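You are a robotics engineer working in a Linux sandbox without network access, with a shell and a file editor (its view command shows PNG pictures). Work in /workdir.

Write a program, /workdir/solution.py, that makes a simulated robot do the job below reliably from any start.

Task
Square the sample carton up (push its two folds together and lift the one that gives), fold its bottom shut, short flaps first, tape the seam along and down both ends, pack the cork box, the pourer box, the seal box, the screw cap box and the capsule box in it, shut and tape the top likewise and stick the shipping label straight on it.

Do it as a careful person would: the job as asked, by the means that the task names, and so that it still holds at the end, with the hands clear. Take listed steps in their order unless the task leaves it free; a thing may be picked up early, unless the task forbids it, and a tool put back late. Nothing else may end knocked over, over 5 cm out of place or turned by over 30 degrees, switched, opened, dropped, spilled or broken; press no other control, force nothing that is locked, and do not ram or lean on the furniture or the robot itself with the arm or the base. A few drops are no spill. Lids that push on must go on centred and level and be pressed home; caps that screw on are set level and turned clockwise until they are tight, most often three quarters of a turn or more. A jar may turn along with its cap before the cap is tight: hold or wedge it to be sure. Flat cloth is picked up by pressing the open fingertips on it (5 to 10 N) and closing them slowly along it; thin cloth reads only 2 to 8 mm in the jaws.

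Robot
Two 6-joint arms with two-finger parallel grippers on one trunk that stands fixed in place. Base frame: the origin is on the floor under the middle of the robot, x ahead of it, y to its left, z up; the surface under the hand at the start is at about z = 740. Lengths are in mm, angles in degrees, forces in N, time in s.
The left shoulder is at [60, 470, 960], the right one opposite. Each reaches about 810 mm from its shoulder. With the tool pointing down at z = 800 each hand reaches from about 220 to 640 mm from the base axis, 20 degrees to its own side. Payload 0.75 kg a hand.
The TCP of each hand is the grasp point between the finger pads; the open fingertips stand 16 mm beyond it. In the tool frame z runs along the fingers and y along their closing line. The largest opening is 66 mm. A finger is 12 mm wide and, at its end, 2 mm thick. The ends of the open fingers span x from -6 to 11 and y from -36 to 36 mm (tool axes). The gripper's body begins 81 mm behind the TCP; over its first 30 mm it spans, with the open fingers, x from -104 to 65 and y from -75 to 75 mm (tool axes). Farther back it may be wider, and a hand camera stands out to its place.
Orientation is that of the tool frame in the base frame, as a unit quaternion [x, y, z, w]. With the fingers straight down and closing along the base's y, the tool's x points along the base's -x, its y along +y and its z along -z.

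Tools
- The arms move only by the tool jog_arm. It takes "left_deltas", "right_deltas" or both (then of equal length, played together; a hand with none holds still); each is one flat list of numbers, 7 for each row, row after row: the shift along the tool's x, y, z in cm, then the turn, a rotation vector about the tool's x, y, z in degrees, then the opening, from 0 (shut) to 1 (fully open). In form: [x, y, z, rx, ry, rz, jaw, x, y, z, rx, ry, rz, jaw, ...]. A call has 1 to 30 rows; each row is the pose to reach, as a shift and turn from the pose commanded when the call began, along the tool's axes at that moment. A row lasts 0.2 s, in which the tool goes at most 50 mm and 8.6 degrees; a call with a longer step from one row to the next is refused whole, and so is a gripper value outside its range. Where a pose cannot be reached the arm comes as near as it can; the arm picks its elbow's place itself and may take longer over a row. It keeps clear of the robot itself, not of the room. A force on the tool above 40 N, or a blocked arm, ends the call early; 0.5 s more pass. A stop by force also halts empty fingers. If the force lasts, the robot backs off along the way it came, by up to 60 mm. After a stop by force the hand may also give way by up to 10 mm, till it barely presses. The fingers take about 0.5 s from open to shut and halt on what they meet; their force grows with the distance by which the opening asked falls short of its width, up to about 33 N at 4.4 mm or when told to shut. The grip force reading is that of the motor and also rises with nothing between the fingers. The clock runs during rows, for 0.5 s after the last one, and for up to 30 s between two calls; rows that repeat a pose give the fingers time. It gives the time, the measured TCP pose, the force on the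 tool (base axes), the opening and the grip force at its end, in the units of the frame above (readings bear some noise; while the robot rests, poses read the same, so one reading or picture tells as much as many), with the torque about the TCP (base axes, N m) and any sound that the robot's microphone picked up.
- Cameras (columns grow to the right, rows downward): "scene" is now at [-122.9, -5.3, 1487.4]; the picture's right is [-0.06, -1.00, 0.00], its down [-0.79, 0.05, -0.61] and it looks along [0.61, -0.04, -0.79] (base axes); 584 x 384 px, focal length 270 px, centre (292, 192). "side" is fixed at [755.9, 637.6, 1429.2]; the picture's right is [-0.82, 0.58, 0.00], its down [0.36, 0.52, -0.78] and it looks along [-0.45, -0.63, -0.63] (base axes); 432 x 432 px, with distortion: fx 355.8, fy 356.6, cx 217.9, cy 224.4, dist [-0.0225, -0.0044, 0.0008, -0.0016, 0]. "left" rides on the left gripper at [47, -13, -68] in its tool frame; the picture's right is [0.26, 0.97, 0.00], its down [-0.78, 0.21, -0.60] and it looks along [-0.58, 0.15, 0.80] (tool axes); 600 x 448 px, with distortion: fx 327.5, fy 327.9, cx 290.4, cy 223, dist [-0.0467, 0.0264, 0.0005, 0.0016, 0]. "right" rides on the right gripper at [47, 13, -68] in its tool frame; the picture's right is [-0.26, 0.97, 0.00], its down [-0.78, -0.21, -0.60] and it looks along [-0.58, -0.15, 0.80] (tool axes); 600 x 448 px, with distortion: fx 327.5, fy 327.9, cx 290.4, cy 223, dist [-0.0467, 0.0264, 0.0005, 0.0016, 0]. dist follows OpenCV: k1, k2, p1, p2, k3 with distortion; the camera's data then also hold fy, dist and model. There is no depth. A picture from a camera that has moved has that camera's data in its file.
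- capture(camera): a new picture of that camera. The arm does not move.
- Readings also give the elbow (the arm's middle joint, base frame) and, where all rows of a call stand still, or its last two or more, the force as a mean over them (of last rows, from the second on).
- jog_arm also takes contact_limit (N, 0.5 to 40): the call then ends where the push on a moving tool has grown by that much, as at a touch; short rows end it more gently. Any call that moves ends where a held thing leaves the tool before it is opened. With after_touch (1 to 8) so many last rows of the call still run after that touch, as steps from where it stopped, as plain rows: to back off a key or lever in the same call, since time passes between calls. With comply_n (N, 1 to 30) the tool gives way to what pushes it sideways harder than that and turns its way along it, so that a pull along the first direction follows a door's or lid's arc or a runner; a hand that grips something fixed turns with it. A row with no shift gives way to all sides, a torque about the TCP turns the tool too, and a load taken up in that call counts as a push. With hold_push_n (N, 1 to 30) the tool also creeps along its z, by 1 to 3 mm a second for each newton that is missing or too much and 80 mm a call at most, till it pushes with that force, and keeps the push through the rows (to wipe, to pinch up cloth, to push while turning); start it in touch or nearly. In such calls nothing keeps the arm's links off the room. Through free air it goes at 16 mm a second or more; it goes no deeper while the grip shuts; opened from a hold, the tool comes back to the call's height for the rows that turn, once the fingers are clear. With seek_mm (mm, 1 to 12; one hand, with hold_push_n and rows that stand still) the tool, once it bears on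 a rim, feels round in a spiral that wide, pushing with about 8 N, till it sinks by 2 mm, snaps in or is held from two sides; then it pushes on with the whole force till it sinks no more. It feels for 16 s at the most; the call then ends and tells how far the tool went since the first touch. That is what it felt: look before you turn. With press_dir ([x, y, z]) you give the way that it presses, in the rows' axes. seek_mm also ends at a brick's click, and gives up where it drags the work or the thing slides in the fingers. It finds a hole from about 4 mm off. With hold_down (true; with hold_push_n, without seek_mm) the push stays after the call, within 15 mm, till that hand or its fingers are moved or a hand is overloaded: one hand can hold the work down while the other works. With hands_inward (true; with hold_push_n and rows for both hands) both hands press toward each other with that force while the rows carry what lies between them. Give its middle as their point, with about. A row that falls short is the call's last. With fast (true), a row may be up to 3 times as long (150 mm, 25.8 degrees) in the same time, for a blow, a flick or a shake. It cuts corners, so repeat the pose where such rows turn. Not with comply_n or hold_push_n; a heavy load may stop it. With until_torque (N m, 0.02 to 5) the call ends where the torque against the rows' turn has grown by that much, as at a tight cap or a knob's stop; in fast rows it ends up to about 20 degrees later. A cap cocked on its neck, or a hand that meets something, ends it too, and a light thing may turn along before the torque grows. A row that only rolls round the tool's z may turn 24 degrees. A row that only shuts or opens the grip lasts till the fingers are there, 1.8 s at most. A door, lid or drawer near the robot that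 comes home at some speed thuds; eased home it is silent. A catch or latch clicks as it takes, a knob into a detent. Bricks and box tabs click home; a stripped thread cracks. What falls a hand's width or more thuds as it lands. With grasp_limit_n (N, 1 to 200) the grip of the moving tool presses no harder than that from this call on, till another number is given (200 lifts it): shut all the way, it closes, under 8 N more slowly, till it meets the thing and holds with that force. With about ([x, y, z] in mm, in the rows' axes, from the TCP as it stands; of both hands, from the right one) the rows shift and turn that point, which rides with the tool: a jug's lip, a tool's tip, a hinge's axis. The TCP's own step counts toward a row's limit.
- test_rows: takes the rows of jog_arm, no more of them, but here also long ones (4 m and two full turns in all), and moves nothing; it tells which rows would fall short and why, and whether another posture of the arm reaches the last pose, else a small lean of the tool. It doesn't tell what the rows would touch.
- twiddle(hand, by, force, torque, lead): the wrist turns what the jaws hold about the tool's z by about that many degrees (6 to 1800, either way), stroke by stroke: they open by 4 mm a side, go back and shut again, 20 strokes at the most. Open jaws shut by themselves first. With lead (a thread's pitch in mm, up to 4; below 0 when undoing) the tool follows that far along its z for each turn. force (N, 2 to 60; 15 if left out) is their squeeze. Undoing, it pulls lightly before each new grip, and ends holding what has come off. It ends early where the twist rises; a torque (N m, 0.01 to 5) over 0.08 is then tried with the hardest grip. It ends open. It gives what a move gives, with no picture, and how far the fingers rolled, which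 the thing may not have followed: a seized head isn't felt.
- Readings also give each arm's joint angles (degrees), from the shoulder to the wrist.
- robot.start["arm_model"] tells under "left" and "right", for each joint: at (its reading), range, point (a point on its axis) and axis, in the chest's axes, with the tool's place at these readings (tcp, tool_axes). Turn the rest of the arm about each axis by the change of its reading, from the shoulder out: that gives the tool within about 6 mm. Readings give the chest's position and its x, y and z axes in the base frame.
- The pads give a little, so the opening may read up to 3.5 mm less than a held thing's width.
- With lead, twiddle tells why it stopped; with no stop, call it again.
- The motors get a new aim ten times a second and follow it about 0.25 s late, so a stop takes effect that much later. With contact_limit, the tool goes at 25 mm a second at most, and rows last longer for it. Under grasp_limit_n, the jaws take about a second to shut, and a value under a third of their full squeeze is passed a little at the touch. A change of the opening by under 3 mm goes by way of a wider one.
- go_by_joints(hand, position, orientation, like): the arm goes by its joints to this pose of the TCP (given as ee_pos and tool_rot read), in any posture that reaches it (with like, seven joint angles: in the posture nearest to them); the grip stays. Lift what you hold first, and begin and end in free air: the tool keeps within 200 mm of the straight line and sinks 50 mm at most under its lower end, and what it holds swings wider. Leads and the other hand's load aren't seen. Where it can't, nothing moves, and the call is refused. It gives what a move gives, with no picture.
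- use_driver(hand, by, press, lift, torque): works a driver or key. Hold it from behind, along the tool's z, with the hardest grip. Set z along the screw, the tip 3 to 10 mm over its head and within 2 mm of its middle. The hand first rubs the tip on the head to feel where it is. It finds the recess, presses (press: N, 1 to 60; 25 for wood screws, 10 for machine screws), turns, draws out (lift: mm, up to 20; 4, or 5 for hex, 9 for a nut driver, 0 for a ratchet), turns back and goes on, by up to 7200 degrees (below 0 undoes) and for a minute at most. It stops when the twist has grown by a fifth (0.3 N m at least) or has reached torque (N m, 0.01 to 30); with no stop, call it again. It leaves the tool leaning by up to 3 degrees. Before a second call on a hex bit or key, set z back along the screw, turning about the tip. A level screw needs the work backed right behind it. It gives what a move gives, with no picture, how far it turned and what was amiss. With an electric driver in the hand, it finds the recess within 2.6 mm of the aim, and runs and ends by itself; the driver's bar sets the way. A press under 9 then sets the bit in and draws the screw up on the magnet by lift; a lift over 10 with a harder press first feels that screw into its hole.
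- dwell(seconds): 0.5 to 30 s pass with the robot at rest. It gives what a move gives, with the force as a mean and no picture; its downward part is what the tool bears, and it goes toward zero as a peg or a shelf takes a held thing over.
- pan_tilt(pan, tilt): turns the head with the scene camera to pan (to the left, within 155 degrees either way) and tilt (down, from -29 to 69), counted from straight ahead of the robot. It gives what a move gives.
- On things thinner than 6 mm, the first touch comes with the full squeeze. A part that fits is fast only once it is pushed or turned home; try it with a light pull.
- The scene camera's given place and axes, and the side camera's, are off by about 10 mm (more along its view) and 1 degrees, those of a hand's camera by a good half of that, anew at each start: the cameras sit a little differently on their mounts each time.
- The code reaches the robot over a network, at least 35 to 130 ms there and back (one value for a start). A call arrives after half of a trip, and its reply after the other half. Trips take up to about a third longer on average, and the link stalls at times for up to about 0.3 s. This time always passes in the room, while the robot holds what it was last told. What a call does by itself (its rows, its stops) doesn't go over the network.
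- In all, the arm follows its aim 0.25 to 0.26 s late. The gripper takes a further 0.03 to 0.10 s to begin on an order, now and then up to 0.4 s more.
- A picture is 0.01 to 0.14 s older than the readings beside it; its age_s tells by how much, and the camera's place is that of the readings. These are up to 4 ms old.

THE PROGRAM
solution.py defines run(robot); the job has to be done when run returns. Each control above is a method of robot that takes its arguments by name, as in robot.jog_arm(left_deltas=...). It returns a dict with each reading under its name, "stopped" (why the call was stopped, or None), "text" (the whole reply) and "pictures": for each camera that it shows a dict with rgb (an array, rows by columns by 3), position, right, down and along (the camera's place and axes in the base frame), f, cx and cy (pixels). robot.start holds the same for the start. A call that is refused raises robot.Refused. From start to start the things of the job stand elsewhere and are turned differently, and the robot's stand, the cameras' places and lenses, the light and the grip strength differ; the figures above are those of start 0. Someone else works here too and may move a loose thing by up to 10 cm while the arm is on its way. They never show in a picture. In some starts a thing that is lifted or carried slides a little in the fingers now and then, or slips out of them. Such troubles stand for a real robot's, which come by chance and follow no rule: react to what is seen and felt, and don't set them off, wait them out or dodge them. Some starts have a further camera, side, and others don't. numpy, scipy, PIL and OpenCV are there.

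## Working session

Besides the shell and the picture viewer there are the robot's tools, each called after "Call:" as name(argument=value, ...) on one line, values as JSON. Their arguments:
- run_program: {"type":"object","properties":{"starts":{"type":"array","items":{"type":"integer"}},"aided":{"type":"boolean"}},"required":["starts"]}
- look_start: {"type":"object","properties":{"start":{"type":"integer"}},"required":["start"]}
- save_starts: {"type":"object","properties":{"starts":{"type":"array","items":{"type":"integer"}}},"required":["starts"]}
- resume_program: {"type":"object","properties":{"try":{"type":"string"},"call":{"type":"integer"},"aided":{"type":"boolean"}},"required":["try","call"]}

Start 0 reads:
t: 0.0
left_ee_pos: [366.1, 200.7, 997.4]
left_tool_rot: [0.001, 1.0, 0.005, -0.005]
left_force: [0.4, 0.3, -0.5]
left_wrist_torque: [0.03, -0.01, 0.02]
left_opening: 66.0
left_gripper_force: 0.1
left_joint angles: [41.3, 10.7, 0.0, 88.2, 0.0, 82.0, 41.2]
left_elbow: [146.0, 395.1, 1244.0]
right_ee_pos: [499.4, -469.1, 991.8]
right_tool_rot: [0.0, 1.0, -0.001, -0.008]
right_force: [0.8, -0.5, 0.6]
right_wrist_torque: [0.0, 0.03, -0.03]
right_opening: 66.0
right_gripper_force: 0.1
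right_joint angles: [0.2, 17.1, 0.0, 80.1, -0.1, 83.7, 0.1]
right_elbow: [204.9, -470.0, 1229.1]
chest position: [0.0, -0.1, 959.9]
chest axes: [[1.0, 0.0, 0.0], [0.0, 1.0, 0.0], [0.0, 0.0, 1.0]]
head pan, tilt: [-3.6, 52.1]
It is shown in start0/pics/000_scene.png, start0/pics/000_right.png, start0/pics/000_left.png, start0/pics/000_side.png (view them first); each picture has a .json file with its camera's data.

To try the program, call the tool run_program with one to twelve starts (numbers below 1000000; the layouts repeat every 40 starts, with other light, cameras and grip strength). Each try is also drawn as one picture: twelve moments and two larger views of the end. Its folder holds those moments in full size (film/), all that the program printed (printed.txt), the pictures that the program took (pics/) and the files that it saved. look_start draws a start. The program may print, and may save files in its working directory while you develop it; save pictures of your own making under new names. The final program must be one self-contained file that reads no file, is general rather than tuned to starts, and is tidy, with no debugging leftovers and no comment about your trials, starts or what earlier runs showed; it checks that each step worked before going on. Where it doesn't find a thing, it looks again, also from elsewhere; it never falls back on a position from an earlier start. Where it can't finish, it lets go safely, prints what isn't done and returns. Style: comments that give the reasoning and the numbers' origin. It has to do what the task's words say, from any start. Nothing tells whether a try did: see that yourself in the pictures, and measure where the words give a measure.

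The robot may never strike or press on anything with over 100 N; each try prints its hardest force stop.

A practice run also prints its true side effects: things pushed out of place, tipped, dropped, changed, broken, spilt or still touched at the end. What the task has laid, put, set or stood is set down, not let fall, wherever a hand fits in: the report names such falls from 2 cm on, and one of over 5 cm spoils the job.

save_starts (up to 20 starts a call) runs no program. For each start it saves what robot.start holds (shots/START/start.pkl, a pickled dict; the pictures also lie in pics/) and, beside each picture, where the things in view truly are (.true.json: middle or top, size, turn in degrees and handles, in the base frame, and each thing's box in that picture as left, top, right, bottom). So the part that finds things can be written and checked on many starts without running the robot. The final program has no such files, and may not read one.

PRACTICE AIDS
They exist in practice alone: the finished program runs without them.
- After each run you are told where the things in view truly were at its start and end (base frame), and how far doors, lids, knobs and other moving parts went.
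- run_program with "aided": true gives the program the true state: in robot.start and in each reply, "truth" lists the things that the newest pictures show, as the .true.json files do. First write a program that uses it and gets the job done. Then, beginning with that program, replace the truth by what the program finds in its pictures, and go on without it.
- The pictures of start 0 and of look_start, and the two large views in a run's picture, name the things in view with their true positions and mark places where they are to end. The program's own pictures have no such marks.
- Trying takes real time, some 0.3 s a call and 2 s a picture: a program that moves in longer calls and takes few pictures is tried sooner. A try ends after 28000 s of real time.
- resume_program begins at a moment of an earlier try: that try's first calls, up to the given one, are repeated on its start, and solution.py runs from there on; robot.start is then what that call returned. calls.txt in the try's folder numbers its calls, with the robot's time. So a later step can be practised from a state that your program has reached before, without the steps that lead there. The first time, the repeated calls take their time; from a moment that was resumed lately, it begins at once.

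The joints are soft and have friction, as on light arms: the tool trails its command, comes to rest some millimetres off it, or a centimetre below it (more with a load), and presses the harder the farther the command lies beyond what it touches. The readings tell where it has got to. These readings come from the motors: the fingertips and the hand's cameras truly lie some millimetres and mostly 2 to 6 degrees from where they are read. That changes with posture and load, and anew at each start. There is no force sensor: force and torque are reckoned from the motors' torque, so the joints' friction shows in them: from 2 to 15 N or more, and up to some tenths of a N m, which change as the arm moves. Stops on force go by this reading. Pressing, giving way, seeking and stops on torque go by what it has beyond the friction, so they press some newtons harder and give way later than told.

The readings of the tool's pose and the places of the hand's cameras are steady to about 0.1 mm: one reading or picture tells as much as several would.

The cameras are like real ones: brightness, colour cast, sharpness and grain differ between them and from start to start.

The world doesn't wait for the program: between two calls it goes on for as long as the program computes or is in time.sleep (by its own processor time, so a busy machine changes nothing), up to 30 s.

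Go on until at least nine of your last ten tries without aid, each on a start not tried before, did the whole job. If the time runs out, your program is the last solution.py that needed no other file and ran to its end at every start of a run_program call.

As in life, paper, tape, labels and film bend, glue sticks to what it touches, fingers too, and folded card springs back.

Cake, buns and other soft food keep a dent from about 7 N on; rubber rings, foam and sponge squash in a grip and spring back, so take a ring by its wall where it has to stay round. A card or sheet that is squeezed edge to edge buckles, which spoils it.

```bash
cd /workdir; ls -laR . | head -60; nproc; free -g; python3 -c "import cv2, scipy, numpy; print(cv2.__version__, scipy.__version__, numpy.__version__)"; python3 --version
```

```text
.:
total 16
drwxr-xr-x  4 agent agent 4096 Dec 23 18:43 .
drwxr-xr-x 22 root  root  4096 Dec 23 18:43 ..
drwxr-xr-x  2 agent agent 4096 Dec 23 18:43 pics
drwxr-xr-x  3 agent agent 4096 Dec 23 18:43 start0

./pics:
total 8
drwxr-xr-x 2 agent agent 4096 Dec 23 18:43 .
drwxr-xr-x 4 agent agent 4096 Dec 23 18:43 ..

./start0:
total 12
drwxr-xr-x 3 agent agent 4096 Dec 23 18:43 .
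drwxr-xr-x 4 agent agent 4096 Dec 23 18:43 ..
drwxr-xr-x 2 agent agent 4096 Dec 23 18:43 pics

./start0/pics:
total 1196
drwxr-xr-x 2 agent agent   4096 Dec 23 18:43 .
drwxr-xr-x 3 agent agent   4096 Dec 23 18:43 ..
-rw-r--r-- 1 agent agent    274 Jan  1  1970 000_left.json
-rw-r--r-- 1 agent agent 293652 Jan  1  1970 000_left.png
-rw-r--r-- 1 agent agent    275 Jan  1  1970 000_right.json
-rw-r--r-- 1 agent agent 294107 Jan  1  1970 000_right.png
-rw-r--r-- 1 agent agent    194 Jan  1  1970 000_scene.json
-rw-r--r-- 1 agent agent 311055 Jan  1  1970 000_scene.png
-rw-r--r-- 1 agent agent    274 Jan  1  1970 000_side.json
-rw-r--r-- 1 agent agent 297174 Jan  1  1970 000_side.png
2
               total        used        free      shared  buff/cache   available
Mem:               3           0           3           0           0           3
Swap:              0           0           0
4.12.0 1.16.1 2.3.5
Python 3.13.15
```

View /workdir/start0/pics/000_scene.png

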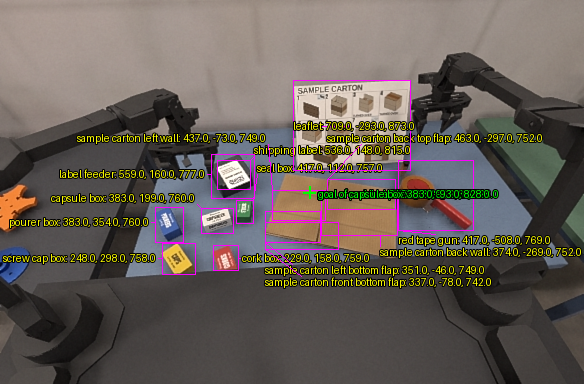

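View /workdir/start0/pics/000_side.png

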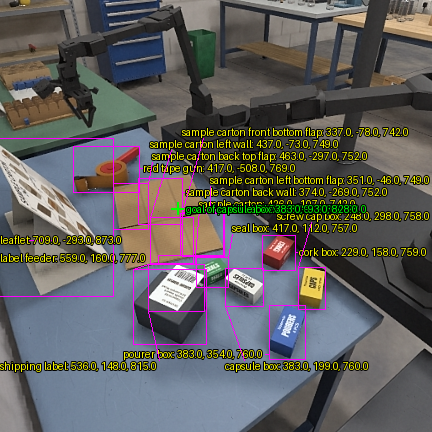

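View /workdir/start0/pics/000_left.png

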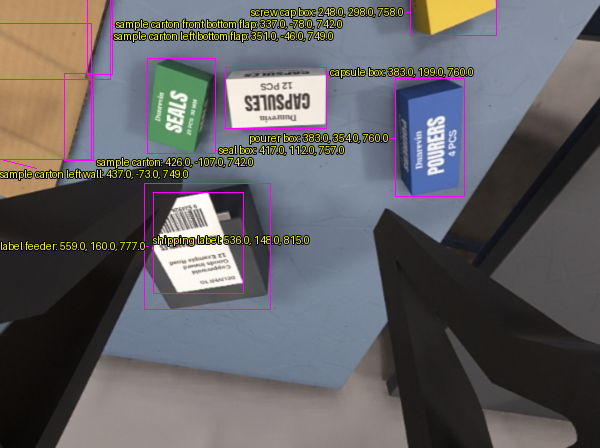

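View /workdir/start0/pics/000_right.png

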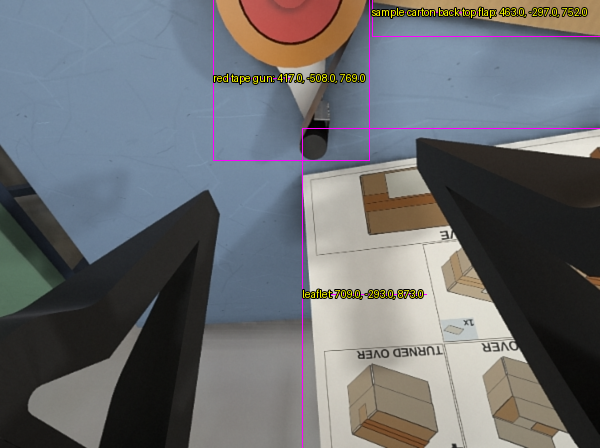

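Call:
save_starts(starts=[0,1,2,3,4,5,6,7,8,9,10,11,12,13,14,15,16,17,18,19])

```text
shots/0: start.pkl, pics/000_scene.true.json, pics/000_right.true.json, pics/000_left.true.json, pics/000_side.true.json
shots/1: start.pkl, pics/000_scene.true.json, pics/000_right.true.json, pics/000_left.true.json, pics/000_side.true.json
shots/2: start.pkl, pics/000_scene.true.json, pics/000_right.true.json, pics/000_left.true.json, pics/000_side.true.json
shots/3: start.pkl, pics/000_scene.true.json, pics/000_right.true.json, pics/000_left.true.json, pics/000_side.true.json
shots/4: start.pkl, pics/000_scene.true.json, pics/000_right.true.json, pics/000_left.true.json, pics/000_side.true.json
shots/5: start.pkl, pics/000_scene.true.json, pics/000_right.true.json, pics/000_left.true.json, pics/000_side.true.json
shots/6: start.pkl, pics/000_scene.true.json, pics/000_right.true.json, pics/000_left.true.json, pics/000_side.true.json
shots/7: start.pkl, pics/000_scene.true.json, pics/000_right.true.json, pics/000_left.true.json, pics/000_side.true.json
shots/8: start.pkl, pics/000_scene.true.json, pics/000_right.true.json, pics/000_left.true.json, pics/000_side.true.json
shots/9: start.pkl, pics/000_scene.true.json, pics/000_right.true.json, pics/000_left.true.json, pics/000_side.true.json
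shots/10: start.pkl, pics/000_scene.true.json, pics/000_right.true.json, pics/000_left.true.json, pics/000_side.true.json
shots/11: start.pkl, pics/000_scene.true.json, pics/000_right.true.json, pics/000_left.true.json, pics/000_side.true.json
shots/12: start.pkl, pics/000_scene.true.json, pics/000_right.true.json, pics/000_left.true.json, pics/000_side.true.json
shots/13: start.pkl, pics/000_scene.true.json, pics/000_right.true.json, pics/000_left.true.json, pics/000_side.true.json
shots/14: start.pkl, pics/000_scene.true.json, pics/000_right.true.json, pics/000_left.true.json, pics/000_side.true.json
shots/15: start.pkl, pics/000_scene.true.json, pics/000_right.true.json, pics/000_left.true.json, pics/000_side.true.json
shots/16: start.pkl, pics/000_scene.true.json, pics/000_right.true.json, pics/000_left.true.json, pics/000_side.true.json
shots/17: start.pkl, pics/000_scene.true.json, pics/000_right.true.json, pics/000_left.true.json, pics/000_side.true.json
shots/18: start.pkl, pics/000_scene.true.json, pics/000_right.true.json, pics/000_left.true.json, pics/000_side.true.json
shots/19: start.pkl, pics/000_scene.true.json, pics/000_right.true.json, pics/000_left.true.json, pics/000_side.true.json
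```

```bash
cd /workdir; ls shots shots/0 shots/0/*; cat start0/pics/*.json; echo; cat shots/0/pics/*scene*.true.json | head -c 6000
```

```text
shots/0/start.pkl

shots:
0
1
10
11
12
13
14
15
16
17
18
19
2
3
4
5
6
7
8
9

shots/0:
pics
start.pkl

shots/0/pics:
000_left.json
000_left.png
000_left.true.json
000_right.json
000_right.png
000_right.true.json
000_scene.json
000_scene.png
000_scene.true.json
000_side.json
000_side.png
000_side.true.json
{"position": [319.5, 187.8, 1066.6], "right": [-0.2538, 0.9672, 0.0144], "down": [0.7823, 0.1965, 0.5911], "along": [0.5689, 0.1612, -0.8065], "f": 327.5, "cx": 290.4, "cy": 223.0, "fy": 327.9, "dist": [-0.0467, 0.0264, 0.0005, 0.0016, 0], "model": "radial", "age_s": 0.033}{"position": [453.1, -456.5, 1059.9], "right": [0.2565, 0.9665, -0.0037], "down": [0.7845, -0.206, 0.585], "along": [0.5646, -0.1529, -0.8111], "f": 327.5, "cx": 290.4, "cy": 223.0, "fy": 327.9, "dist": [-0.0467, 0.0264, 0.0005, 0.0016, 0], "model": "radial", "age_s": 0.032}{"position": [-122.9, -5.3, 1487.4], "right": [-0.063, -0.998, 0.0], "down": [-0.788, 0.0498, -0.6137], "along": [0.6125, -0.0387, -0.7895], "f": 269.6, "cx": 292.0, "cy": 192.0, "age_s": 0.021}{"position": [755.9, 637.6, 1429.2], "right": [-0.8175, 0.576, 0.0], "down": [0.3635, 0.5158, -0.7758], "along": [-0.4468, -0.6341, -0.631], "f": 355.8, "cx": 217.9, "cy": 224.4, "fy": 356.6, "dist": [-0.0225, -0.0044, 0.0008, -0.0016, 0], "model": "radial", "age_s": 0.035}
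{"time_s": 0.0, "things": [{"name": "sample carton", "centre": [426.0, -107.0, 742.0], "size": [240.0, 101.0, 4.0], "yaw": -108.0, "tilt": 0, "foot_top_z": [740.0, 743.0]}, {"name": "cork box", "centre": [229.0, 158.0, 759.0], "size": [90.0, 50.0, 38.0], "yaw": 21.0, "tilt": 0, "foot_top_z": [740.0, 778.0], "box": [213, 245, 238, 270]}, {"name": "sample carton inside", "top": [383.0, -93.0, 828.0], "size": [228.0, 158.0], "yaw": -108.0}, {"name": "pourer box", "centre": [383.0, 354.0, 760.0], "size": [100.0, 48.0, 40.0], "yaw": -151.0, "tilt": 0, "foot_top_z": [740.0, 780.0], "box": [155, 207, 183, 242]}, {"name": "seal box", "centre": [417.0, 112.0, 757.0], "size": [70.0, 45.0, 34.0], "yaw": 176.0, "tilt": 0, "foot_top_z": [740.0, 774.0], "box": [236, 200, 253, 223]}, {"name": "screw cap box", "centre": [248.0, 298.0, 758.0], "size": [92.0, 50.0, 36.0], "yaw": -143.0, "tilt": 0, "foot_top_z": [740.0, 776.0], "box": [162, 243, 195, 274]}, {"name": "capsule box", "centre": [383.0, 199.0, 760.0], "size": [85.0, 42.0, 40.0], "yaw": -72.0, "tilt": 0, "foot_top_z": [740.0, 780.0], "box": [201, 208, 233, 233]}, {"name": "shipping label", "centre": [536.0, 148.0, 815.0], "size": [76.0, 114.0, 0.0], "yaw": -63.0, "tilt": 0, "foot_top_z": [814.0, 816.0], "box": [217, 160, 250, 189]}, {"name": "red tape gun", "centre": [417.0, -508.0, 769.0], "size": [307.0, 125.0, 58.0], "yaw": 29.0, "tilt": 0, "foot_top_z": [740.0, 798.0], "handles": [[344.0, -568.0, 769.0]], "box": [398, 160, 473, 230]}, {"name": "sample carton back top flap", "centre": [463.0, -297.0, 752.0], "handles": [[497.0, -308.0, 752.0]], "moves": "turns", "axis": [0.31, 0.95, 0.0], "pivot": [422.0, -284.0, 752.0], "now": 0.0, "shut_open": [90.0, 0.0], "box": [327, 179, 395, 209]}, {"name": "label feeder", "centre": [559.0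, 160.0, 777.0], "size": [120.0, 118.0, 75.0], "yaw": -63.0, "tilt": 0, "foot_top_z": [740.0, 815.0], "box": [211, 154, 254, 198]}, {"name": "leaflet", "centre": [709.0, -293.0, 873.0], "size": [420.0, 193.0, 265.0], "yaw": -88.0, "tilt": 0, "foot_top_z": [740.0, 1005.0], "box": [293, 80, 410, 170]}, {"name": "sample carton back wall", "centre": [374.0, -269.0, 752.0], "moves": "turns", "axis": [-0.95, 0.31, 0.0], "pivot": [337.0, -383.0, 750.0], "now": 178.0, "shut_open": [90.0, 0.0], "box": [321, 197, 397, 235]}, {"name": "sample carton left bottom flap", "centre": [351.0, -46.0, 749.0], "handles": [[309.0, -61.0, 750.0]], "moves": "turns", "axis": [-0.3, -0.95, 0.03], "pivot": [392.0, -59.0, 749.0], "now": 0.0, "shut_open": [90.0, 0.0], "box": [265, 211, 320, 242]}, {"name": "sample carton left wall", "centre": [437.0, -73.0, 749.0], "moves": "turns", "axis": [-0.95, 0.31, 0.0], "pivot": [411.0, -154.0, 750.0], "now": 2.0, "shut_open": [90.0, 0.0], "box": [272, 190, 325, 220]}, {"name": "sample carton front bottom flap", "centre": [337.0, -78.0, 742.0], "handles": [[315.0, -30.0, 742.0]], "moves": "turns", "axis": [0.31, 0.95, 0.0], "pivot": [378.0, -91.0, 742.0], "now": 0.0, "shut_open": [90.0, 0.0], "box": [265, 222, 338, 249]}]}
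```

```bash
cd /workdir; mkdir -p tools tmp; cat > tools/up.py <<'E'
import sys, cv2
# up.py in out scale [x0 y0 x1 y1]
im=cv2.imread(sys.argv[1]); s=float(sys.argv[3])
if len(sys.argv)>4:
    x0,y0,x1,y1=map(int,sys.argv[4:8]); im=im[y0:y1,x0:x1]
cv2.imwrite(sys.argv[2],cv2.resize(im,None,fx=s,fy=s,interpolation=cv2.INTER_CUBIC))
E
python3 tools/up.py shots/0/pics/000_scene.png tmp/a.png 3.2 120 60 500 290
python3 tools/up.py shots/0/pics/000_side.png tmp/b.png 3 0 80 400 400
python3 - <<'E'
import pickle,json,glob
s=pickle.load(open('shots/0/start.pkl','rb'))
for k,v in s.items():
    if k=='pictures':
        for c,p in v.items(): print(c,{a:(b if a!='rgb' else b.shape) for a,b in p.items()})
    else: print(k,repr(v)[:3000])
seen={}
for f in glob.glob('shots/0/pics/*.true.json'):
    for t in json.load(open(f))['things']:
        t.pop('box',None); seen[t['name']]=t
for t in seen.values(): print(t)
E
```

```text
stopped None
text 't: 0.0\nleft_ee_pos: [366.1, 200.7, 997.4]\nleft_tool_rot: [0.001, 1.0, 0.005, -0.005]\nleft_force: [0.4, 0.3, -0.5]\nleft_wrist_torque: [0.03, -0.01, 0.02]\nleft_opening: 66.0\nleft_gripper_force: 0.1\nleft_joint angles: [41.3, 10.7, 0.0, 88.2, 0.0, 82.0, 41.2]\nleft_elbow: [146.0, 395.1, 1244.0]\nright_ee_pos: [499.4, -469.1, 991.8]\nright_tool_rot: [0.0, 1.0, -0.001, -0.008]\nright_force: [0.8, -0.5, 0.6]\nright_wrist_torque: [0.0, 0.03, -0.03]\nright_opening: 66.0\nright_gripper_force: 0.1\nright_joint angles: [0.2, 17.1, 0.0, 80.1, -0.1, 83.7, 0.1]\nright_elbow: [204.9, -470.0, 1229.1]\nchest position: [0.0, -0.1, 959.9]\nchest axes: [[1.0, 0.0, 0.0], [0.0, 1.0, 0.0], [0.0, 0.0, 1.0]]\nhead pan, tilt: [-3.6, 52.1]'
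t 0.0
left_ee_pos [366.1, 200.7, 997.4]
left_tool_rot [0.001, 1.0, 0.005, -0.005]
left_force [0.4, 0.3, -0.5]
left_wrist_torque [0.03, -0.01, 0.02]
left_opening 66.0
left_gripper_force 0.1
left_joint angles [41.3, 10.7, 0.0, 88.2, 0.0, 82.0, 41.2]
left_elbow [146.0, 395.1, 1244.0]
right_ee_pos [499.4, -469.1, 991.8]
right_tool_rot [0.0, 1.0, -0.001, -0.008]
right_force [0.8, -0.5, 0.6]
right_wrist_torque [0.0, 0.03, -0.03]
right_opening 66.0
right_gripper_force 0.1
right_joint angles [0.2, 17.1, 0.0, 80.1, -0.1, 83.7, 0.1]
right_elbow [204.9, -470.0, 1229.1]
chest position [0.0, -0.1, 959.9]
chest axes [[1.0, 0.0, 0.0], [0.0, 1.0, 0.0], [0.0, 0.0, 1.0]]
head pan, tilt [-3.6, 52.1]
scene {'position': array([-122.9,   -5.3, 1487.4]), 'right': array([-0.063, -0.998,  0.   ]), 'down': array([-0.788 ,  0.0498, -0.6137]), 'along': array([ 0.6125, -0.0387, -0.7895]), 'f': 269.6, 'cx': 292.0, 'cy': 192.0, 'age_s': 0.021, 'rgb': (384, 584, 3)}
right {'position': array([ 453.1, -456.5, 1059.9]), 'right': array([ 0.2565,  0.9665, -0.0037]), 'down': array([ 0.7845, -0.206 ,  0.585 ]), 'along': array([ 0.5646, -0.1529, -0.8111]), 'f': 327.5, 'cx': 290.4, 'cy': 223.0, 'fy': 327.9, 'dist': array([-0.0467,  0.0264,  0.0005,  0.0016,  0.    ]), 'model': 'radial', 'age_s': 0.032, 'rgb': (448, 600, 3)}
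left {'position': array([ 319.5,  187.8, 1066.6]), 'right': array([-0.2538,  0.9672,  0.0144]), 'down': array([0.7823, 0.1965, 0.5911]), 'along': array([ 0.5689,  0.1612, -0.8065]), 'f': 327.5, 'cx': 290.4, 'cy': 223.0, 'fy': 327.9, 'dist': array([-0.0467,  0.0264,  0.0005,  0.0016,  0.    ]), 'model': 'radial', 'age_s': 0.033, 'rgb': (448, 600, 3)}
side {'position': array([ 755.9,  637.6, 1429.2]), 'right': array([-0.8175,  0.576 ,  0.    ]), 'down': array([ 0.3635,  0.5158, -0.7758]), 'along': array([-0.4468, -0.6341, -0.631 ]), 'f': 355.8, 'cx': 217.9, 'cy': 224.4, 'fy': 356.6, 'dist': array([-0.0225, -0.0044,  0.0008, -0.0016,  0.    ]), 'model': 'radial', 'age_s': 0.035, 'rgb': (432, 432, 3)}
arm_model {'left': {'at': [41.34, 10.7, 0.0, 88.19, -0.03, 82.0, 41.18], 'range': [[-175.0, 175.0], [-104.0, 70.0], [0.0, 0.0], [2.0, 178.0], [-175.0, 175.0], [-105.0, 126.0], [-175.0, 175.0]], 'point': [[60.0, 470.0, -48.0], [60.0, 470.0, 0.0], [60.0, 470.0, 0.0], [145.8, 394.6, 283.7], [294.1, 264.1, 252.8], [368.3, 198.8, 237.4], [367.1, 199.9, 132.6]], 'axis': [[0.0, 0.0, -1.0], [0.6605, 0.7508, 0.0], [0.0, 0.0, 0.0], [0.6605, 0.7508, 0.0], [-0.7418, 0.6525, 0.1545], [0.6605, 0.7508, 0.0006], [0.0113, -0.0107, 0.9999]], 'slides': [False, False, False, False, False, False, False], 'tcp': [366.1, 200.9, 37.6], 'tool_axes': [[-0.9999, 0.0019, 0.0105], [0.002, 0.9999, 0.0107], [-0.0105, 0.0107, -0.9999]]}, 'right': {'at': [0.16, 17.09, 0.0, 80.13, -0.07, 83.71, 0.14], 'range': [[-175.0, 175.0], [-104.0, 70.0], [0.0, 0.0], [2.0, 178.0], [-175.0, 175.0], [-105.0, 126.0], [-175.0, 175.0]], 'point': [[60.0, -470.0, -48.1], [60.0, -470.0, 0.0], [60.0, -470.0, 0.0], [205.1, -469.6, 269.2], [403.5, -469.0, 244.1], [502.7, -468.7, 231.5], [501.0, -468.9, 126.8]], 'axis': [[0.0, 0.0, 1.0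], [-0.0029, 1.0, 0.0], [0.0, 0.0, 0.0], [-0.0029, 1.0, 0.0], [0.9921, 0.0028, -0.1258], [-0.003, 1.0, -0.0013], [-0.0163, -0.0013, -0.9999]], 'slides': [False, False, False, False, False, False, False], 'tcp': [499.5, -469.0, 31.8], 'tool_axes': [[-0.9999, 0.0003, 0.0155], [0.0002, 1.0, -0.0013], [-0.0155, -0.0013, -0.9999]]}}
{'name': 'sample carton', 'centre': [426.0, -107.0, 742.0], 'size': [240.0, 101.0, 4.0], 'yaw': -108.0, 'tilt': 0, 'foot_top_z': [740.0, 743.0]}
{'name': 'cork box', 'centre': [229.0, 158.0, 759.0], 'size': [90.0, 50.0, 38.0], 'yaw': 21.0, 'tilt': 0, 'foot_top_z': [740.0, 778.0]}
{'name': 'sample carton inside', 'top': [383.0, -93.0, 828.0], 'size': [228.0, 158.0], 'yaw': -108.0}
{'name': 'pourer box', 'centre': [383.0, 354.0, 760.0], 'size': [100.0, 48.0, 40.0], 'yaw': -151.0, 'tilt': 0, 'foot_top_z': [740.0, 780.0]}
{'name': 'seal box', 'centre': [417.0, 112.0, 757.0], 'size': [70.0, 45.0, 34.0], 'yaw': 176.0, 'tilt': 0, 'foot_top_z': [740.0, 774.0]}
{'name': 'screw cap box', 'centre': [248.0, 298.0, 758.0], 'size': [92.0, 50.0, 36.0], 'yaw': -143.0, 'tilt': 0, 'foot_top_z': [740.0, 776.0]}
{'name': 'capsule box', 'centre': [383.0, 199.0, 760.0], 'size': [85.0, 42.0, 40.0], 'yaw': -72.0, 'tilt': 0, 'foot_top_z': [740.0, 780.0]}
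{'name': 'shipping label', 'centre': [536.0, 148.0, 815.0], 'size': [76.0, 114.0, 0.0], 'yaw': -63.0, 'tilt': 0, 'foot_top_z': [814.0, 816.0]}
{'name': 'red tape gun', 'centre': [417.0, -508.0, 769.0], 'size': [307.0, 125.0, 58.0], 'yaw': 29.0, 'tilt': 0, 'foot_top_z': [740.0, 798.0], 'handles': [[344.0, -568.0, 769.0]]}
{'name': 'sample carton back top flap', 'centre': [463.0, -297.0, 752.0], 'handles': [[497.0, -308.0, 752.0]], 'moves': 'turns', 'axis': [0.31, 0.95, 0.0], 'pivot': [422.0, -284.0, 752.0], 'now': 0.0, 'shut_open': [90.0, 0.0]}
{'name': 'label feeder', 'centre': [559.0, 160.0, 777.0], 'size': [120.0, 118.0, 75.0], 'yaw': -63.0, 'tilt': 0, 'foot_top_z': [740.0, 815.0]}
{'name': 'leaflet', 'centre': [709.0, -293.0, 873.0], 'size': [420.0, 193.0, 265.0], 'yaw': -88.0, 'tilt': 0, 'foot_top_z': [740.0, 1005.0]}
{'name': 'sample carton back wall', 'centre': [374.0, -269.0, 752.0], 'moves': 'turns', 'axis': [-0.95, 0.31, 0.0], 'pivot': [337.0, -383.0, 750.0], 'now': 178.0, 'shut_open': [90.0, 0.0]}
{'name': 'sample carton left bottom flap', 'centre': [351.0, -46.0, 749.0], 'handles': [[309.0, -61.0, 750.0]], 'moves': 'turns', 'axis': [-0.3, -0.95, 0.03], 'pivot': [392.0, -59.0, 749.0], 'now': 0.0, 'shut_open': [90.0, 0.0]}
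{'name': 'sample carton left wall', 'centre': [437.0, -73.0, 749.0], 'moves': 'turns', 'axis': [-0.95, 0.31, 0.0], 'pivot': [411.0, -154.0, 750.0], 'now': 2.0, 'shut_open': [90.0, 0.0]}
{'name': 'sample carton front bottom flap', 'centre': [337.0, -78.0, 742.0], 'handles': [[315.0, -30.0, 742.0]], 'moves': 'turns', 'axis': [0.31, 0.95, 0.0], 'pivot': [378.0, -91.0, 742.0], 'now': 0.0, 'shut_open': [90.0, 0.0]}
```

View /workdir/tmp/a.png

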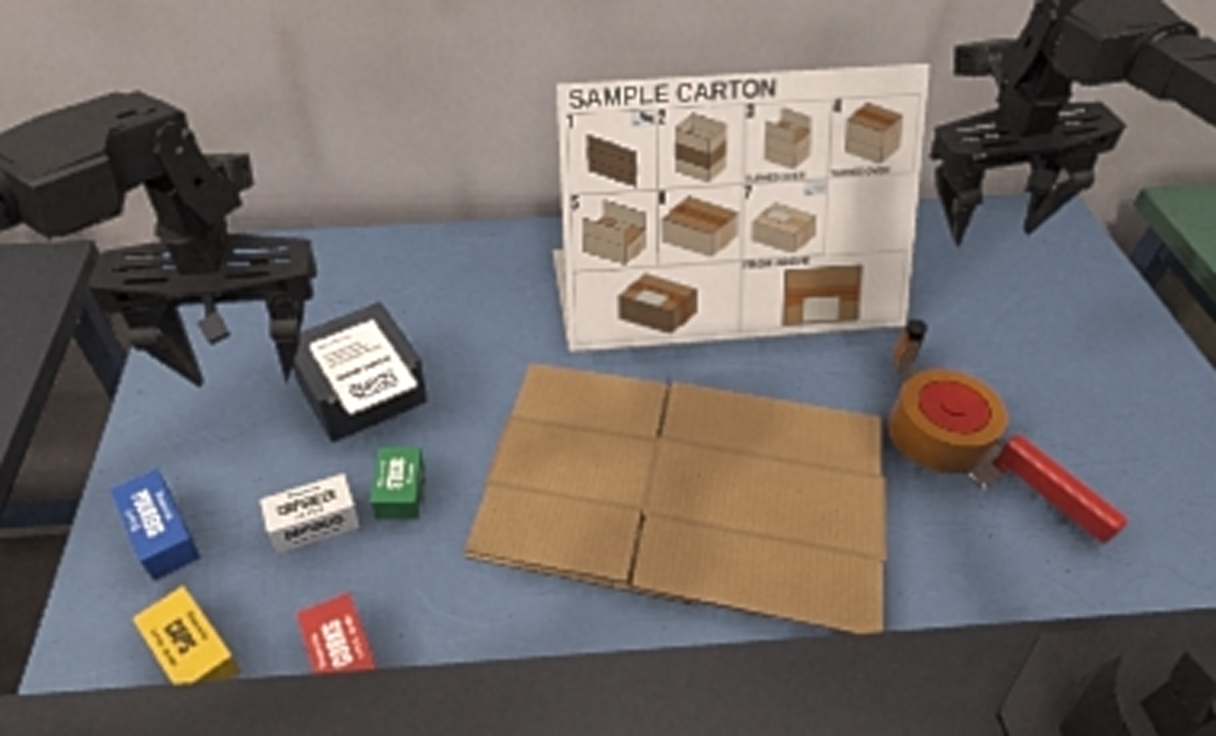

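View /workdir/tmp/b.png

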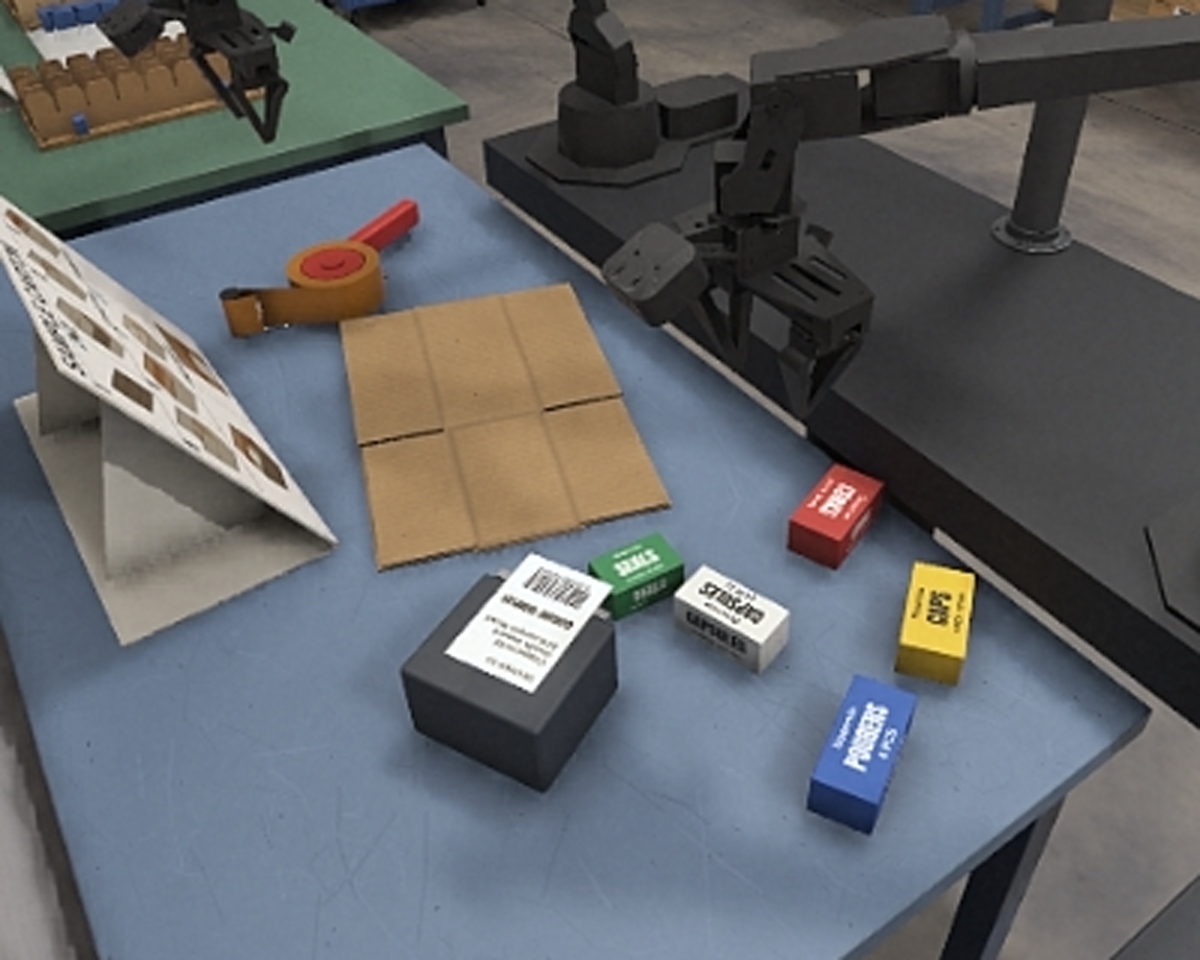

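Call:
save_starts(starts=[20,21,22,23,24,25,26,27,28,29,30,31,32,33,34,35,36,37,38,39])

```text
shots/20: start.pkl, pics/000_scene.true.json, pics/000_right.true.json, pics/000_left.true.json, pics/000_side.true.json
shots/21: start.pkl, pics/000_scene.true.json, pics/000_right.true.json, pics/000_left.true.json, pics/000_side.true.json
shots/22: start.pkl, pics/000_scene.true.json, pics/000_right.true.json, pics/000_left.true.json, pics/000_side.true.json
shots/23: start.pkl, pics/000_scene.true.json, pics/000_right.true.json, pics/000_left.true.json, pics/000_side.true.json
shots/24: start.pkl, pics/000_scene.true.json, pics/000_right.true.json, pics/000_left.true.json, pics/000_side.true.json
shots/25: start.pkl, pics/000_scene.true.json, pics/000_right.true.json, pics/000_left.true.json, pics/000_side.true.json
shots/26: start.pkl, pics/000_scene.true.json, pics/000_right.true.json, pics/000_left.true.json, pics/000_side.true.json
shots/27: start.pkl, pics/000_scene.true.json, pics/000_right.true.json, pics/000_left.true.json, pics/000_side.true.json
shots/28: start.pkl, pics/000_scene.true.json, pics/000_right.true.json, pics/000_left.true.json, pics/000_side.true.json
shots/29: start.pkl, pics/000_scene.true.json, pics/000_right.true.json, pics/000_left.true.json, pics/000_side.true.json
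shots/30: start.pkl, pics/000_scene.true.json, pics/000_right.true.json, pics/000_left.true.json, pics/000_side.true.json
shots/31: start.pkl, pics/000_scene.true.json, pics/000_right.true.json, pics/000_left.true.json, pics/000_side.true.json
shots/32: start.pkl, pics/000_scene.true.json, pics/000_right.true.json, pics/000_left.true.json, pics/000_side.true.json
shots/33: start.pkl, pics/000_scene.true.json, pics/000_right.true.json, pics/000_left.true.json, pics/000_side.true.json
shots/34: start.pkl, pics/000_scene.true.json, pics/000_right.true.json, pics/000_left.true.json, pics/000_side.true.json
shots/35: start.pkl, pics/000_scene.true.json, pics/000_right.true.json, pics/000_left.true.json, pics/000_side.true.json
shots/36: start.pkl, pics/000_scene.true.json, pics/000_right.true.json, pics/000_left.true.json, pics/000_side.true.json
shots/37: start.pkl, pics/000_scene.true.json, pics/000_right.true.json, pics/000_left.true.json, pics/000_side.true.json
shots/38: start.pkl, pics/000_scene.true.json, pics/000_right.true.json, pics/000_left.true.json, pics/000_side.true.json
shots/39: start.pkl, pics/000_scene.true.json, pics/000_right.true.json, pics/000_left.true.json, pics/000_side.true.json
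```

```bash
cd /workdir; cat > tools/truth.py <<'E'
import json,glob,pickle
def load(n):
    seen={}
    for f in sorted(glob.glob(f'/workdir/shots/{n}/pics/*.true.json')):
        for t in json.load(open(f))['things']:
            t=dict(t); t.pop('box',None); seen[t['name']]=t
    return seen
def start(n): return pickle.load(open(f'/workdir/shots/{n}/start.pkl','rb'))
E
python3 - <<'E'
import sys; sys.path.insert(0,'tools')
from truth import *
import cv2, numpy as np
for n in range(40):
    T=load(n); s=start(n)
    def f(k):
        t=T.get(k); 
        return '      -       ' if t is None else '%4d %4d %4d'%(t['centre'][0],t['centre'][1],t['yaw'])
    print(n,'C',f('sample carton'),T['sample carton']['size'],T['sample carton']['foot_top_z'][0],'|G',f('red tape gun'),'|F',f('label feeder'),'|L',f('leaflet'),'|',list(s['pictures']), s['head pan, tilt'])
ims=[start(n)['pictures']['scene']['rgb'][60:310,100:500,::-1] for n in range(40)]
for k in range(2):
    cv2.imwrite(f'tmp/m{k}.png',np.vstack([np.hstack(ims[k*20+4*r:k*20+4*r+4]) for r in range(5)]))
E
```

```text
0 C  426 -107 -108 [240.0, 101.0, 4.0] 740.0 |G  417 -508   29 |F  559  160  -63 |L  709 -293  -88 | ['scene', 'right', 'left', 'side'] [-3.6, 52.1]
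1 C  475  -61  -86 [240.0, 101.0, 4.0] 740.0 |G       -        |F  616  131  -84 |L       -        | ['scene', 'right', 'left', 'side'] [19.5, 42.5]Traceback (most recent call last):
  File "<stdin>", line 9, in <module>
KeyError: 'sample carton'
```

View /workdir/tmp/m0.png

```text
The path /workdir/tmp/m0.png does not exist. Please provide a valid path.
```

View /workdir/tmp/m1.png

```text
The path /workdir/tmp/m1.png does not exist. Please provide a valid path.
```

```bash
cd /workdir; python3 - <<'E'
import sys; sys.path.insert(0,'tools')
from truth import *
import cv2, numpy as np
for n in range(40):
    T=load(n); s=start(n)
    def f(k):
        t=T.get(k); 
        return '      -       ' if t is None else '%4d %4d %4d'%(t['centre'][0],t['centre'][1],t['yaw'])
    z=[t['foot_top_z'][0] for t in T.values() if 'foot_top_z' in t]
    print(n,'C',f('sample carton'),min(z) if z else None,'|G',f('red tape gun'),'|F',f('label feeder'),'|L',f('leaflet'),'|',len(s['pictures']), s['head pan, tilt'],s['left_ee_pos'],s['right_ee_pos'], s['chest position'])
ims=[cv2.resize(start(n)['pictures']['scene']['rgb'][:,:,::-1],(438,288),interpolation=cv2.INTER_AREA) for n in range(40)]
for k in range(2):
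    cv2.imwrite(f'tmp/m{k}.png',np.vstack([np.hstack(ims[k*20+4*r:k*20+4*r+4]) for r in range(5)]))
names=set()
for n in range(40):
    for k,t in load(n).items(): names.add((k,str(t.get('size'))))
for x in sorted(names): print(x)
E
```

```text
0 C  426 -107 -108 740.0 |G  417 -508   29 |F  559  160  -63 |L  709 -293  -88 | 4 [-3.6, 52.1] [366.1, 200.7, 997.4] [499.4, -469.1, 991.8] [0.0, -0.1, 959.9]
1 C  475  -61  -86 740.0 |G       -        |F  616  131  -84 |L       -        | 4 [19.5, 42.5] [431.8, 263.5, 1017.2] [338.0, -98.9, 1029.7] [-0.2, -0.2, 959.9]
2 C       -        740.0 |G       -        |F  681  110  -90 |L       -        | 4 [3.2, 47.3] [323.8, 141.5, 1024.7] [270.9, -99.2, 1066.4] [0.0, 0.0, 959.9]
3 C  389 -192  -68 740.0 |G       -        |F  616   53  -92 |L       -        | 4 [-11.6, 55.1] [334.4, 111.4, 1007.0] [321.0, -147.7, 1059.0] [0.0, 0.0, 960.1]
4 C  377 -104  -76 740.0 |G       -        |F  657  197  -98 |L       -        | 4 [-0.2, 57.7] [395.8, 206.6, 993.8] [277.3, -77.9, 1060.2] [-0.2, -0.2, 960.1]
5 C  426  -79 -113 740.0 |G       -        |F       -        |L       -        | 4 [12.6, 51.7] [356.4, 218.5, 1067.9] [343.3, -78.6, 999.3] [0.0, 0.0, 960.2]
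6 C  325 -168  -76 740.0 |G       -        |F       -        |L       -        | 4 [-11.3, 61.7] [268.7, 106.5, 1066.9] [365.1, -201.7, 1041.6] [0.0, 0.0, 960.2]
7 C  383 -165  -80 740.0 |G       -        |F       -        |L       -        | 4 [8.3, 42.6] [326.2, 134.5, 1033.4] [312.6, -164.7, 1060.6] [-0.2, -0.0, 959.9]
8 C  445 -165  -90 740.0 |G       -        |F       -        |L       -        | 4 [6.7, 59.7] [381.9, 167.0, 988.4] [329.9, -122.8, 985.4] [-0.1, -0.0, 960.1]
9 C  354 -151  -73 740.0 |G       -        |F  608   92  -84 |L       -        | 4 [-0.3, 50.8] [320.3, 149.4, 1036.9] [263.5, -119.1, 1074.2] [-0.1, 0.1, 960.2]
10 C  414 -164  -87 740.0 |G       -        |F  624   89  -54 |L       -        | 4 [9.1, 49.0] [402.5, 231.3, 976.1] [270.2, -102.1, 1074.4] [0.0, 0.0, 959.9]
11 C  428 -116 -100 740.0 |G       -        |F       -        |L       -        | 4 [10.5, 46.7] [311.2, 167.9, 1065.8] [343.1, -80.2, 1018.2] [-0.1, -0.1, 960.0]
12 C  395 -115  -90 740.0 |G       -        |F       -        |L       -        | 4 [15.2, 60.7] [352.2, 225.0, 1062.3] [330.2, -122.6, 994.6] [-0.1, 0.2, 960.1]
13 C  412 -148  -73 740.0 |G       -        |F  644   43  -82 |L       -        | 4 [-6.6, 56.7] [336.8, 103.4, 984.0] [326.7, -134.1, 1038.1] [0.0, -0.1, 960.0]
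14 C  317 -156  -71 740.0 |G       -        |F  617   94 -103 |L       -        | 4 [6.0, 48.1] [325.0, 137.3, 991.1] [335.8, -106.3, 1038.7] [-0.0, 0.2, 960.1]
15 C  395 -215  -90 740.0 |G       -        |F       -        |L       -        | 4 [0.9, 53.2] [279.4, 73.8, 1073.6] [356.7, -215.9, 1029.8] [-0.0, 0.0, 960.1]
16 C  454 -174  -85 740.0 |G       -        |F       -        |L       -        | 4 [-6.5, 47.5] [334.0, 113.7, 1018.7] [374.0, -183.9, 978.8] [0.0, 0.2, 960.2]
17 C  437  -90  -89 740.0 |G       -        |F       -        |L       -        | 4 [-7.6, 47.8] [341.7, 240.4, 1031.1] [346.5, -62.2, 1010.8] [0.1, -0.1, 960.1]
18 C  320 -260  -95 740.0 |G       -        |F  577  -23 -100 |L  683 -332  -99 | 4 [-14.2, 59.4] [351.1, 19.3, 974.7] [441.9, -408.2, 1014.4] [0.1, -0.0, 960.0]
19 C  351 -196  -81 740.0 |G       -        |F  641  113 -108 |L       -        | 4 [-5.9, 59.3] [395.9, 126.8, 951.3] [358.5, -214.2, 1015.2] [0.1, 0.1, 960.0]
20 C  395  -15  -90 740.0 |G       -        |F  581  210  -90 |L       -        | 4 [7.5, 47.8] [363.5, 261.0, 1010.0] [351.5, -27.8, 1003.4] [0.2, -0.1, 960.0]
21 C  471  -64  -94 740.0 |G       -        |F       -        |L       -        | 4 [-6.0, 47.9] [448.7, 321.8, 998.8] [345.4, -69.1, 1003.6] [0.0, 0.1, 959.9]
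22 C  494 -155  -85 740.0 |G       -        |F       -        |L       -        | 4 [10.0, 49.7] [325.1, 137.3, 998.9] [375.4, -179.6, 972.7] [-0.1, -0.1, 960.0]
23 C  296 -134  -82 740.0 |G       -        |F  589   79 -102 |L       -        | 4 [-1.9, 45.0] [328.1, 129.2, 1008.8] [273.5, -91.5, 1065.0] [0.1, 0.1, 960.0]
24 C  475  -91  -77 740.0 |G       -        |F  574  154 -123 |L       -        | 4 [12.9, 54.0] [306.6, 175.6, 1075.4] [280.4, -68.9, 1055.8] [0.0, 0.1, 959.9]
25 C  395 -165  -90 740.0 |G       -        |F       -        |L       -        | 4 [12.6, 52.6] [340.0, 94.3, 1025.9] [368.3, -195.3, 1036.6] [0.0, -0.1, 959.9]
26 C  428 -141  -90 740.0 |G       -        |F       -        |L       -        | 4 [4.2, 46.5] [333.6, 114.9, 986.3] [363.5, -204.8, 1010.1] [-0.1, 0.0, 960.0]
27 C  429 -126  -85 740.0 |G       -        |F       -        |L       -        | 4 [6.8, 56.6] [414.8, 208.4, 991.2] [392.9, -137.3, 975.1] [0.0, 0.1, 959.9]
28 C  379 -255 -102 740.0 |G       -        |F  598    5  -72 |L       -        | 4 [-17.5, 62.5] [349.7, 37.4, 979.8] [337.7, -245.6, 1032.6] [-0.2, -0.0, 960.0]
29 C  445  -65  -90 740.0 |G       -        |F  631  160  -90 |L       -        | 4 [-9.1, 47.1] [362.5, 205.9, 1004.9] [281.7, -56.6, 952.1] [0.0, -0.1, 960.0]
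30 C  345 -165  -90 740.0 |G  374 -606   10 |F  531   60  -90 |L       -        | 4 [6.8, 57.2] [340.9, 89.1, 1017.0] [395.0, -471.1, 1010.8] [-0.1, -0.1, 960.0]
31 C  411 -211  -74 740.0 |G       -        |F       -        |L       -        | 4 [-1.1, 45.2] [334.8, 111.9, 999.4] [397.7, -241.9, 1029.1] [0.0, -0.1, 960.0]
32 C       -        740.0 |G       -        |F  651   64  -85 |L       -        | 4 [-2.3, 49.4] [385.1, 160.1, 982.5] [323.0, -140.4, 1042.9] [0.1, 0.0, 960.1]
33 C  495 -115  -90 740.0 |G       -        |F       -        |L       -        | 4 [-12.3, 42.3] [375.1, 182.2, 997.0] [332.1, -116.8, 1004.1] [-0.1, -0.0, 960.1]
34 C  404  -85  -91 740.0 |G       -        |F       -        |L       -        | 4 [10.1, 43.5] [371.8, 264.7, 1006.2] [349.5, -46.6, 1004.1] [0.1, -0.1, 960.1]
35 C  496 -176  -82 740.0 |G       -        |F  592   79  -80 |L       -        | 4 [5.9, 43.8] [333.3, 114.8, 1024.6] [375.5, -180.4, 983.0] [0.0, 0.1, 960.1]
36 C  456 -103  -66 740.0 |G       -        |F  656  144  -64 |L       -        | 4 [6.3, 53.1] [420.3, 249.5, 989.0] [339.4, -96.0, 1018.0] [-0.1, -0.1, 959.9]
37 C  348  -17  -60 740.0 |G       -        |F       -        |L       -        | 4 [17.1, 58.1] [316.2, 274.1, 1077.4] [288.6, -0.9, 1061.6] [-0.0, -0.2, 960.0]
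38 C  445 -165  -90 740.0 |G       -        |F       -        |L       -        | 4 [10.0, 49.2] [425.0, 757.6, 1011.1] [384.8, -159.6, 952.5] [0.1, -0.1, 960.0]
39 C  362 -155  -82 740.0 |G       -        |F  648   77 -128 |L       -        | 4 [8.8, 45.1] [383.7, 162.6, 985.4] [327.3, -133.1, 1056.5] [0.1, 0.2, 960.1]
('capsule box', '[85.0, 42.0, 40.0]')
('clamp disc', '[136.0, 135.0, 20.0]')
('cork box', '[90.0, 50.0, 38.0]')
('label feeder', '[120.0, 118.0, 75.0]')
('leaflet', '[420.0, 193.0, 265.0]')
('pourer box', '[100.0, 48.0, 40.0]')
('red tape gun', '[307.0, 125.0, 58.0]')
('sample carton', '[240.0, 101.0, 4.0]')
('sample carton back bottom flap', 'None')
('sample carton back top flap', 'None')
('sample carton back wall', 'None')
('sample carton front bottom flap', 'None')
('sample carton front top flap', 'None')
('sample carton inside', '[228.0, 158.0]')
('sample carton left bottom flap', 'None')
('sample carton left top flap', 'None')
('sample carton left wall', 'None')
('sample carton right bottom flap', 'None')
('sample carton right wall', 'None')
('screw cap box', '[92.0, 50.0, 36.0]')
('seal box', '[70.0, 45.0, 34.0]')
('shipping label', '[76.0, 114.0, 0.0]')
```

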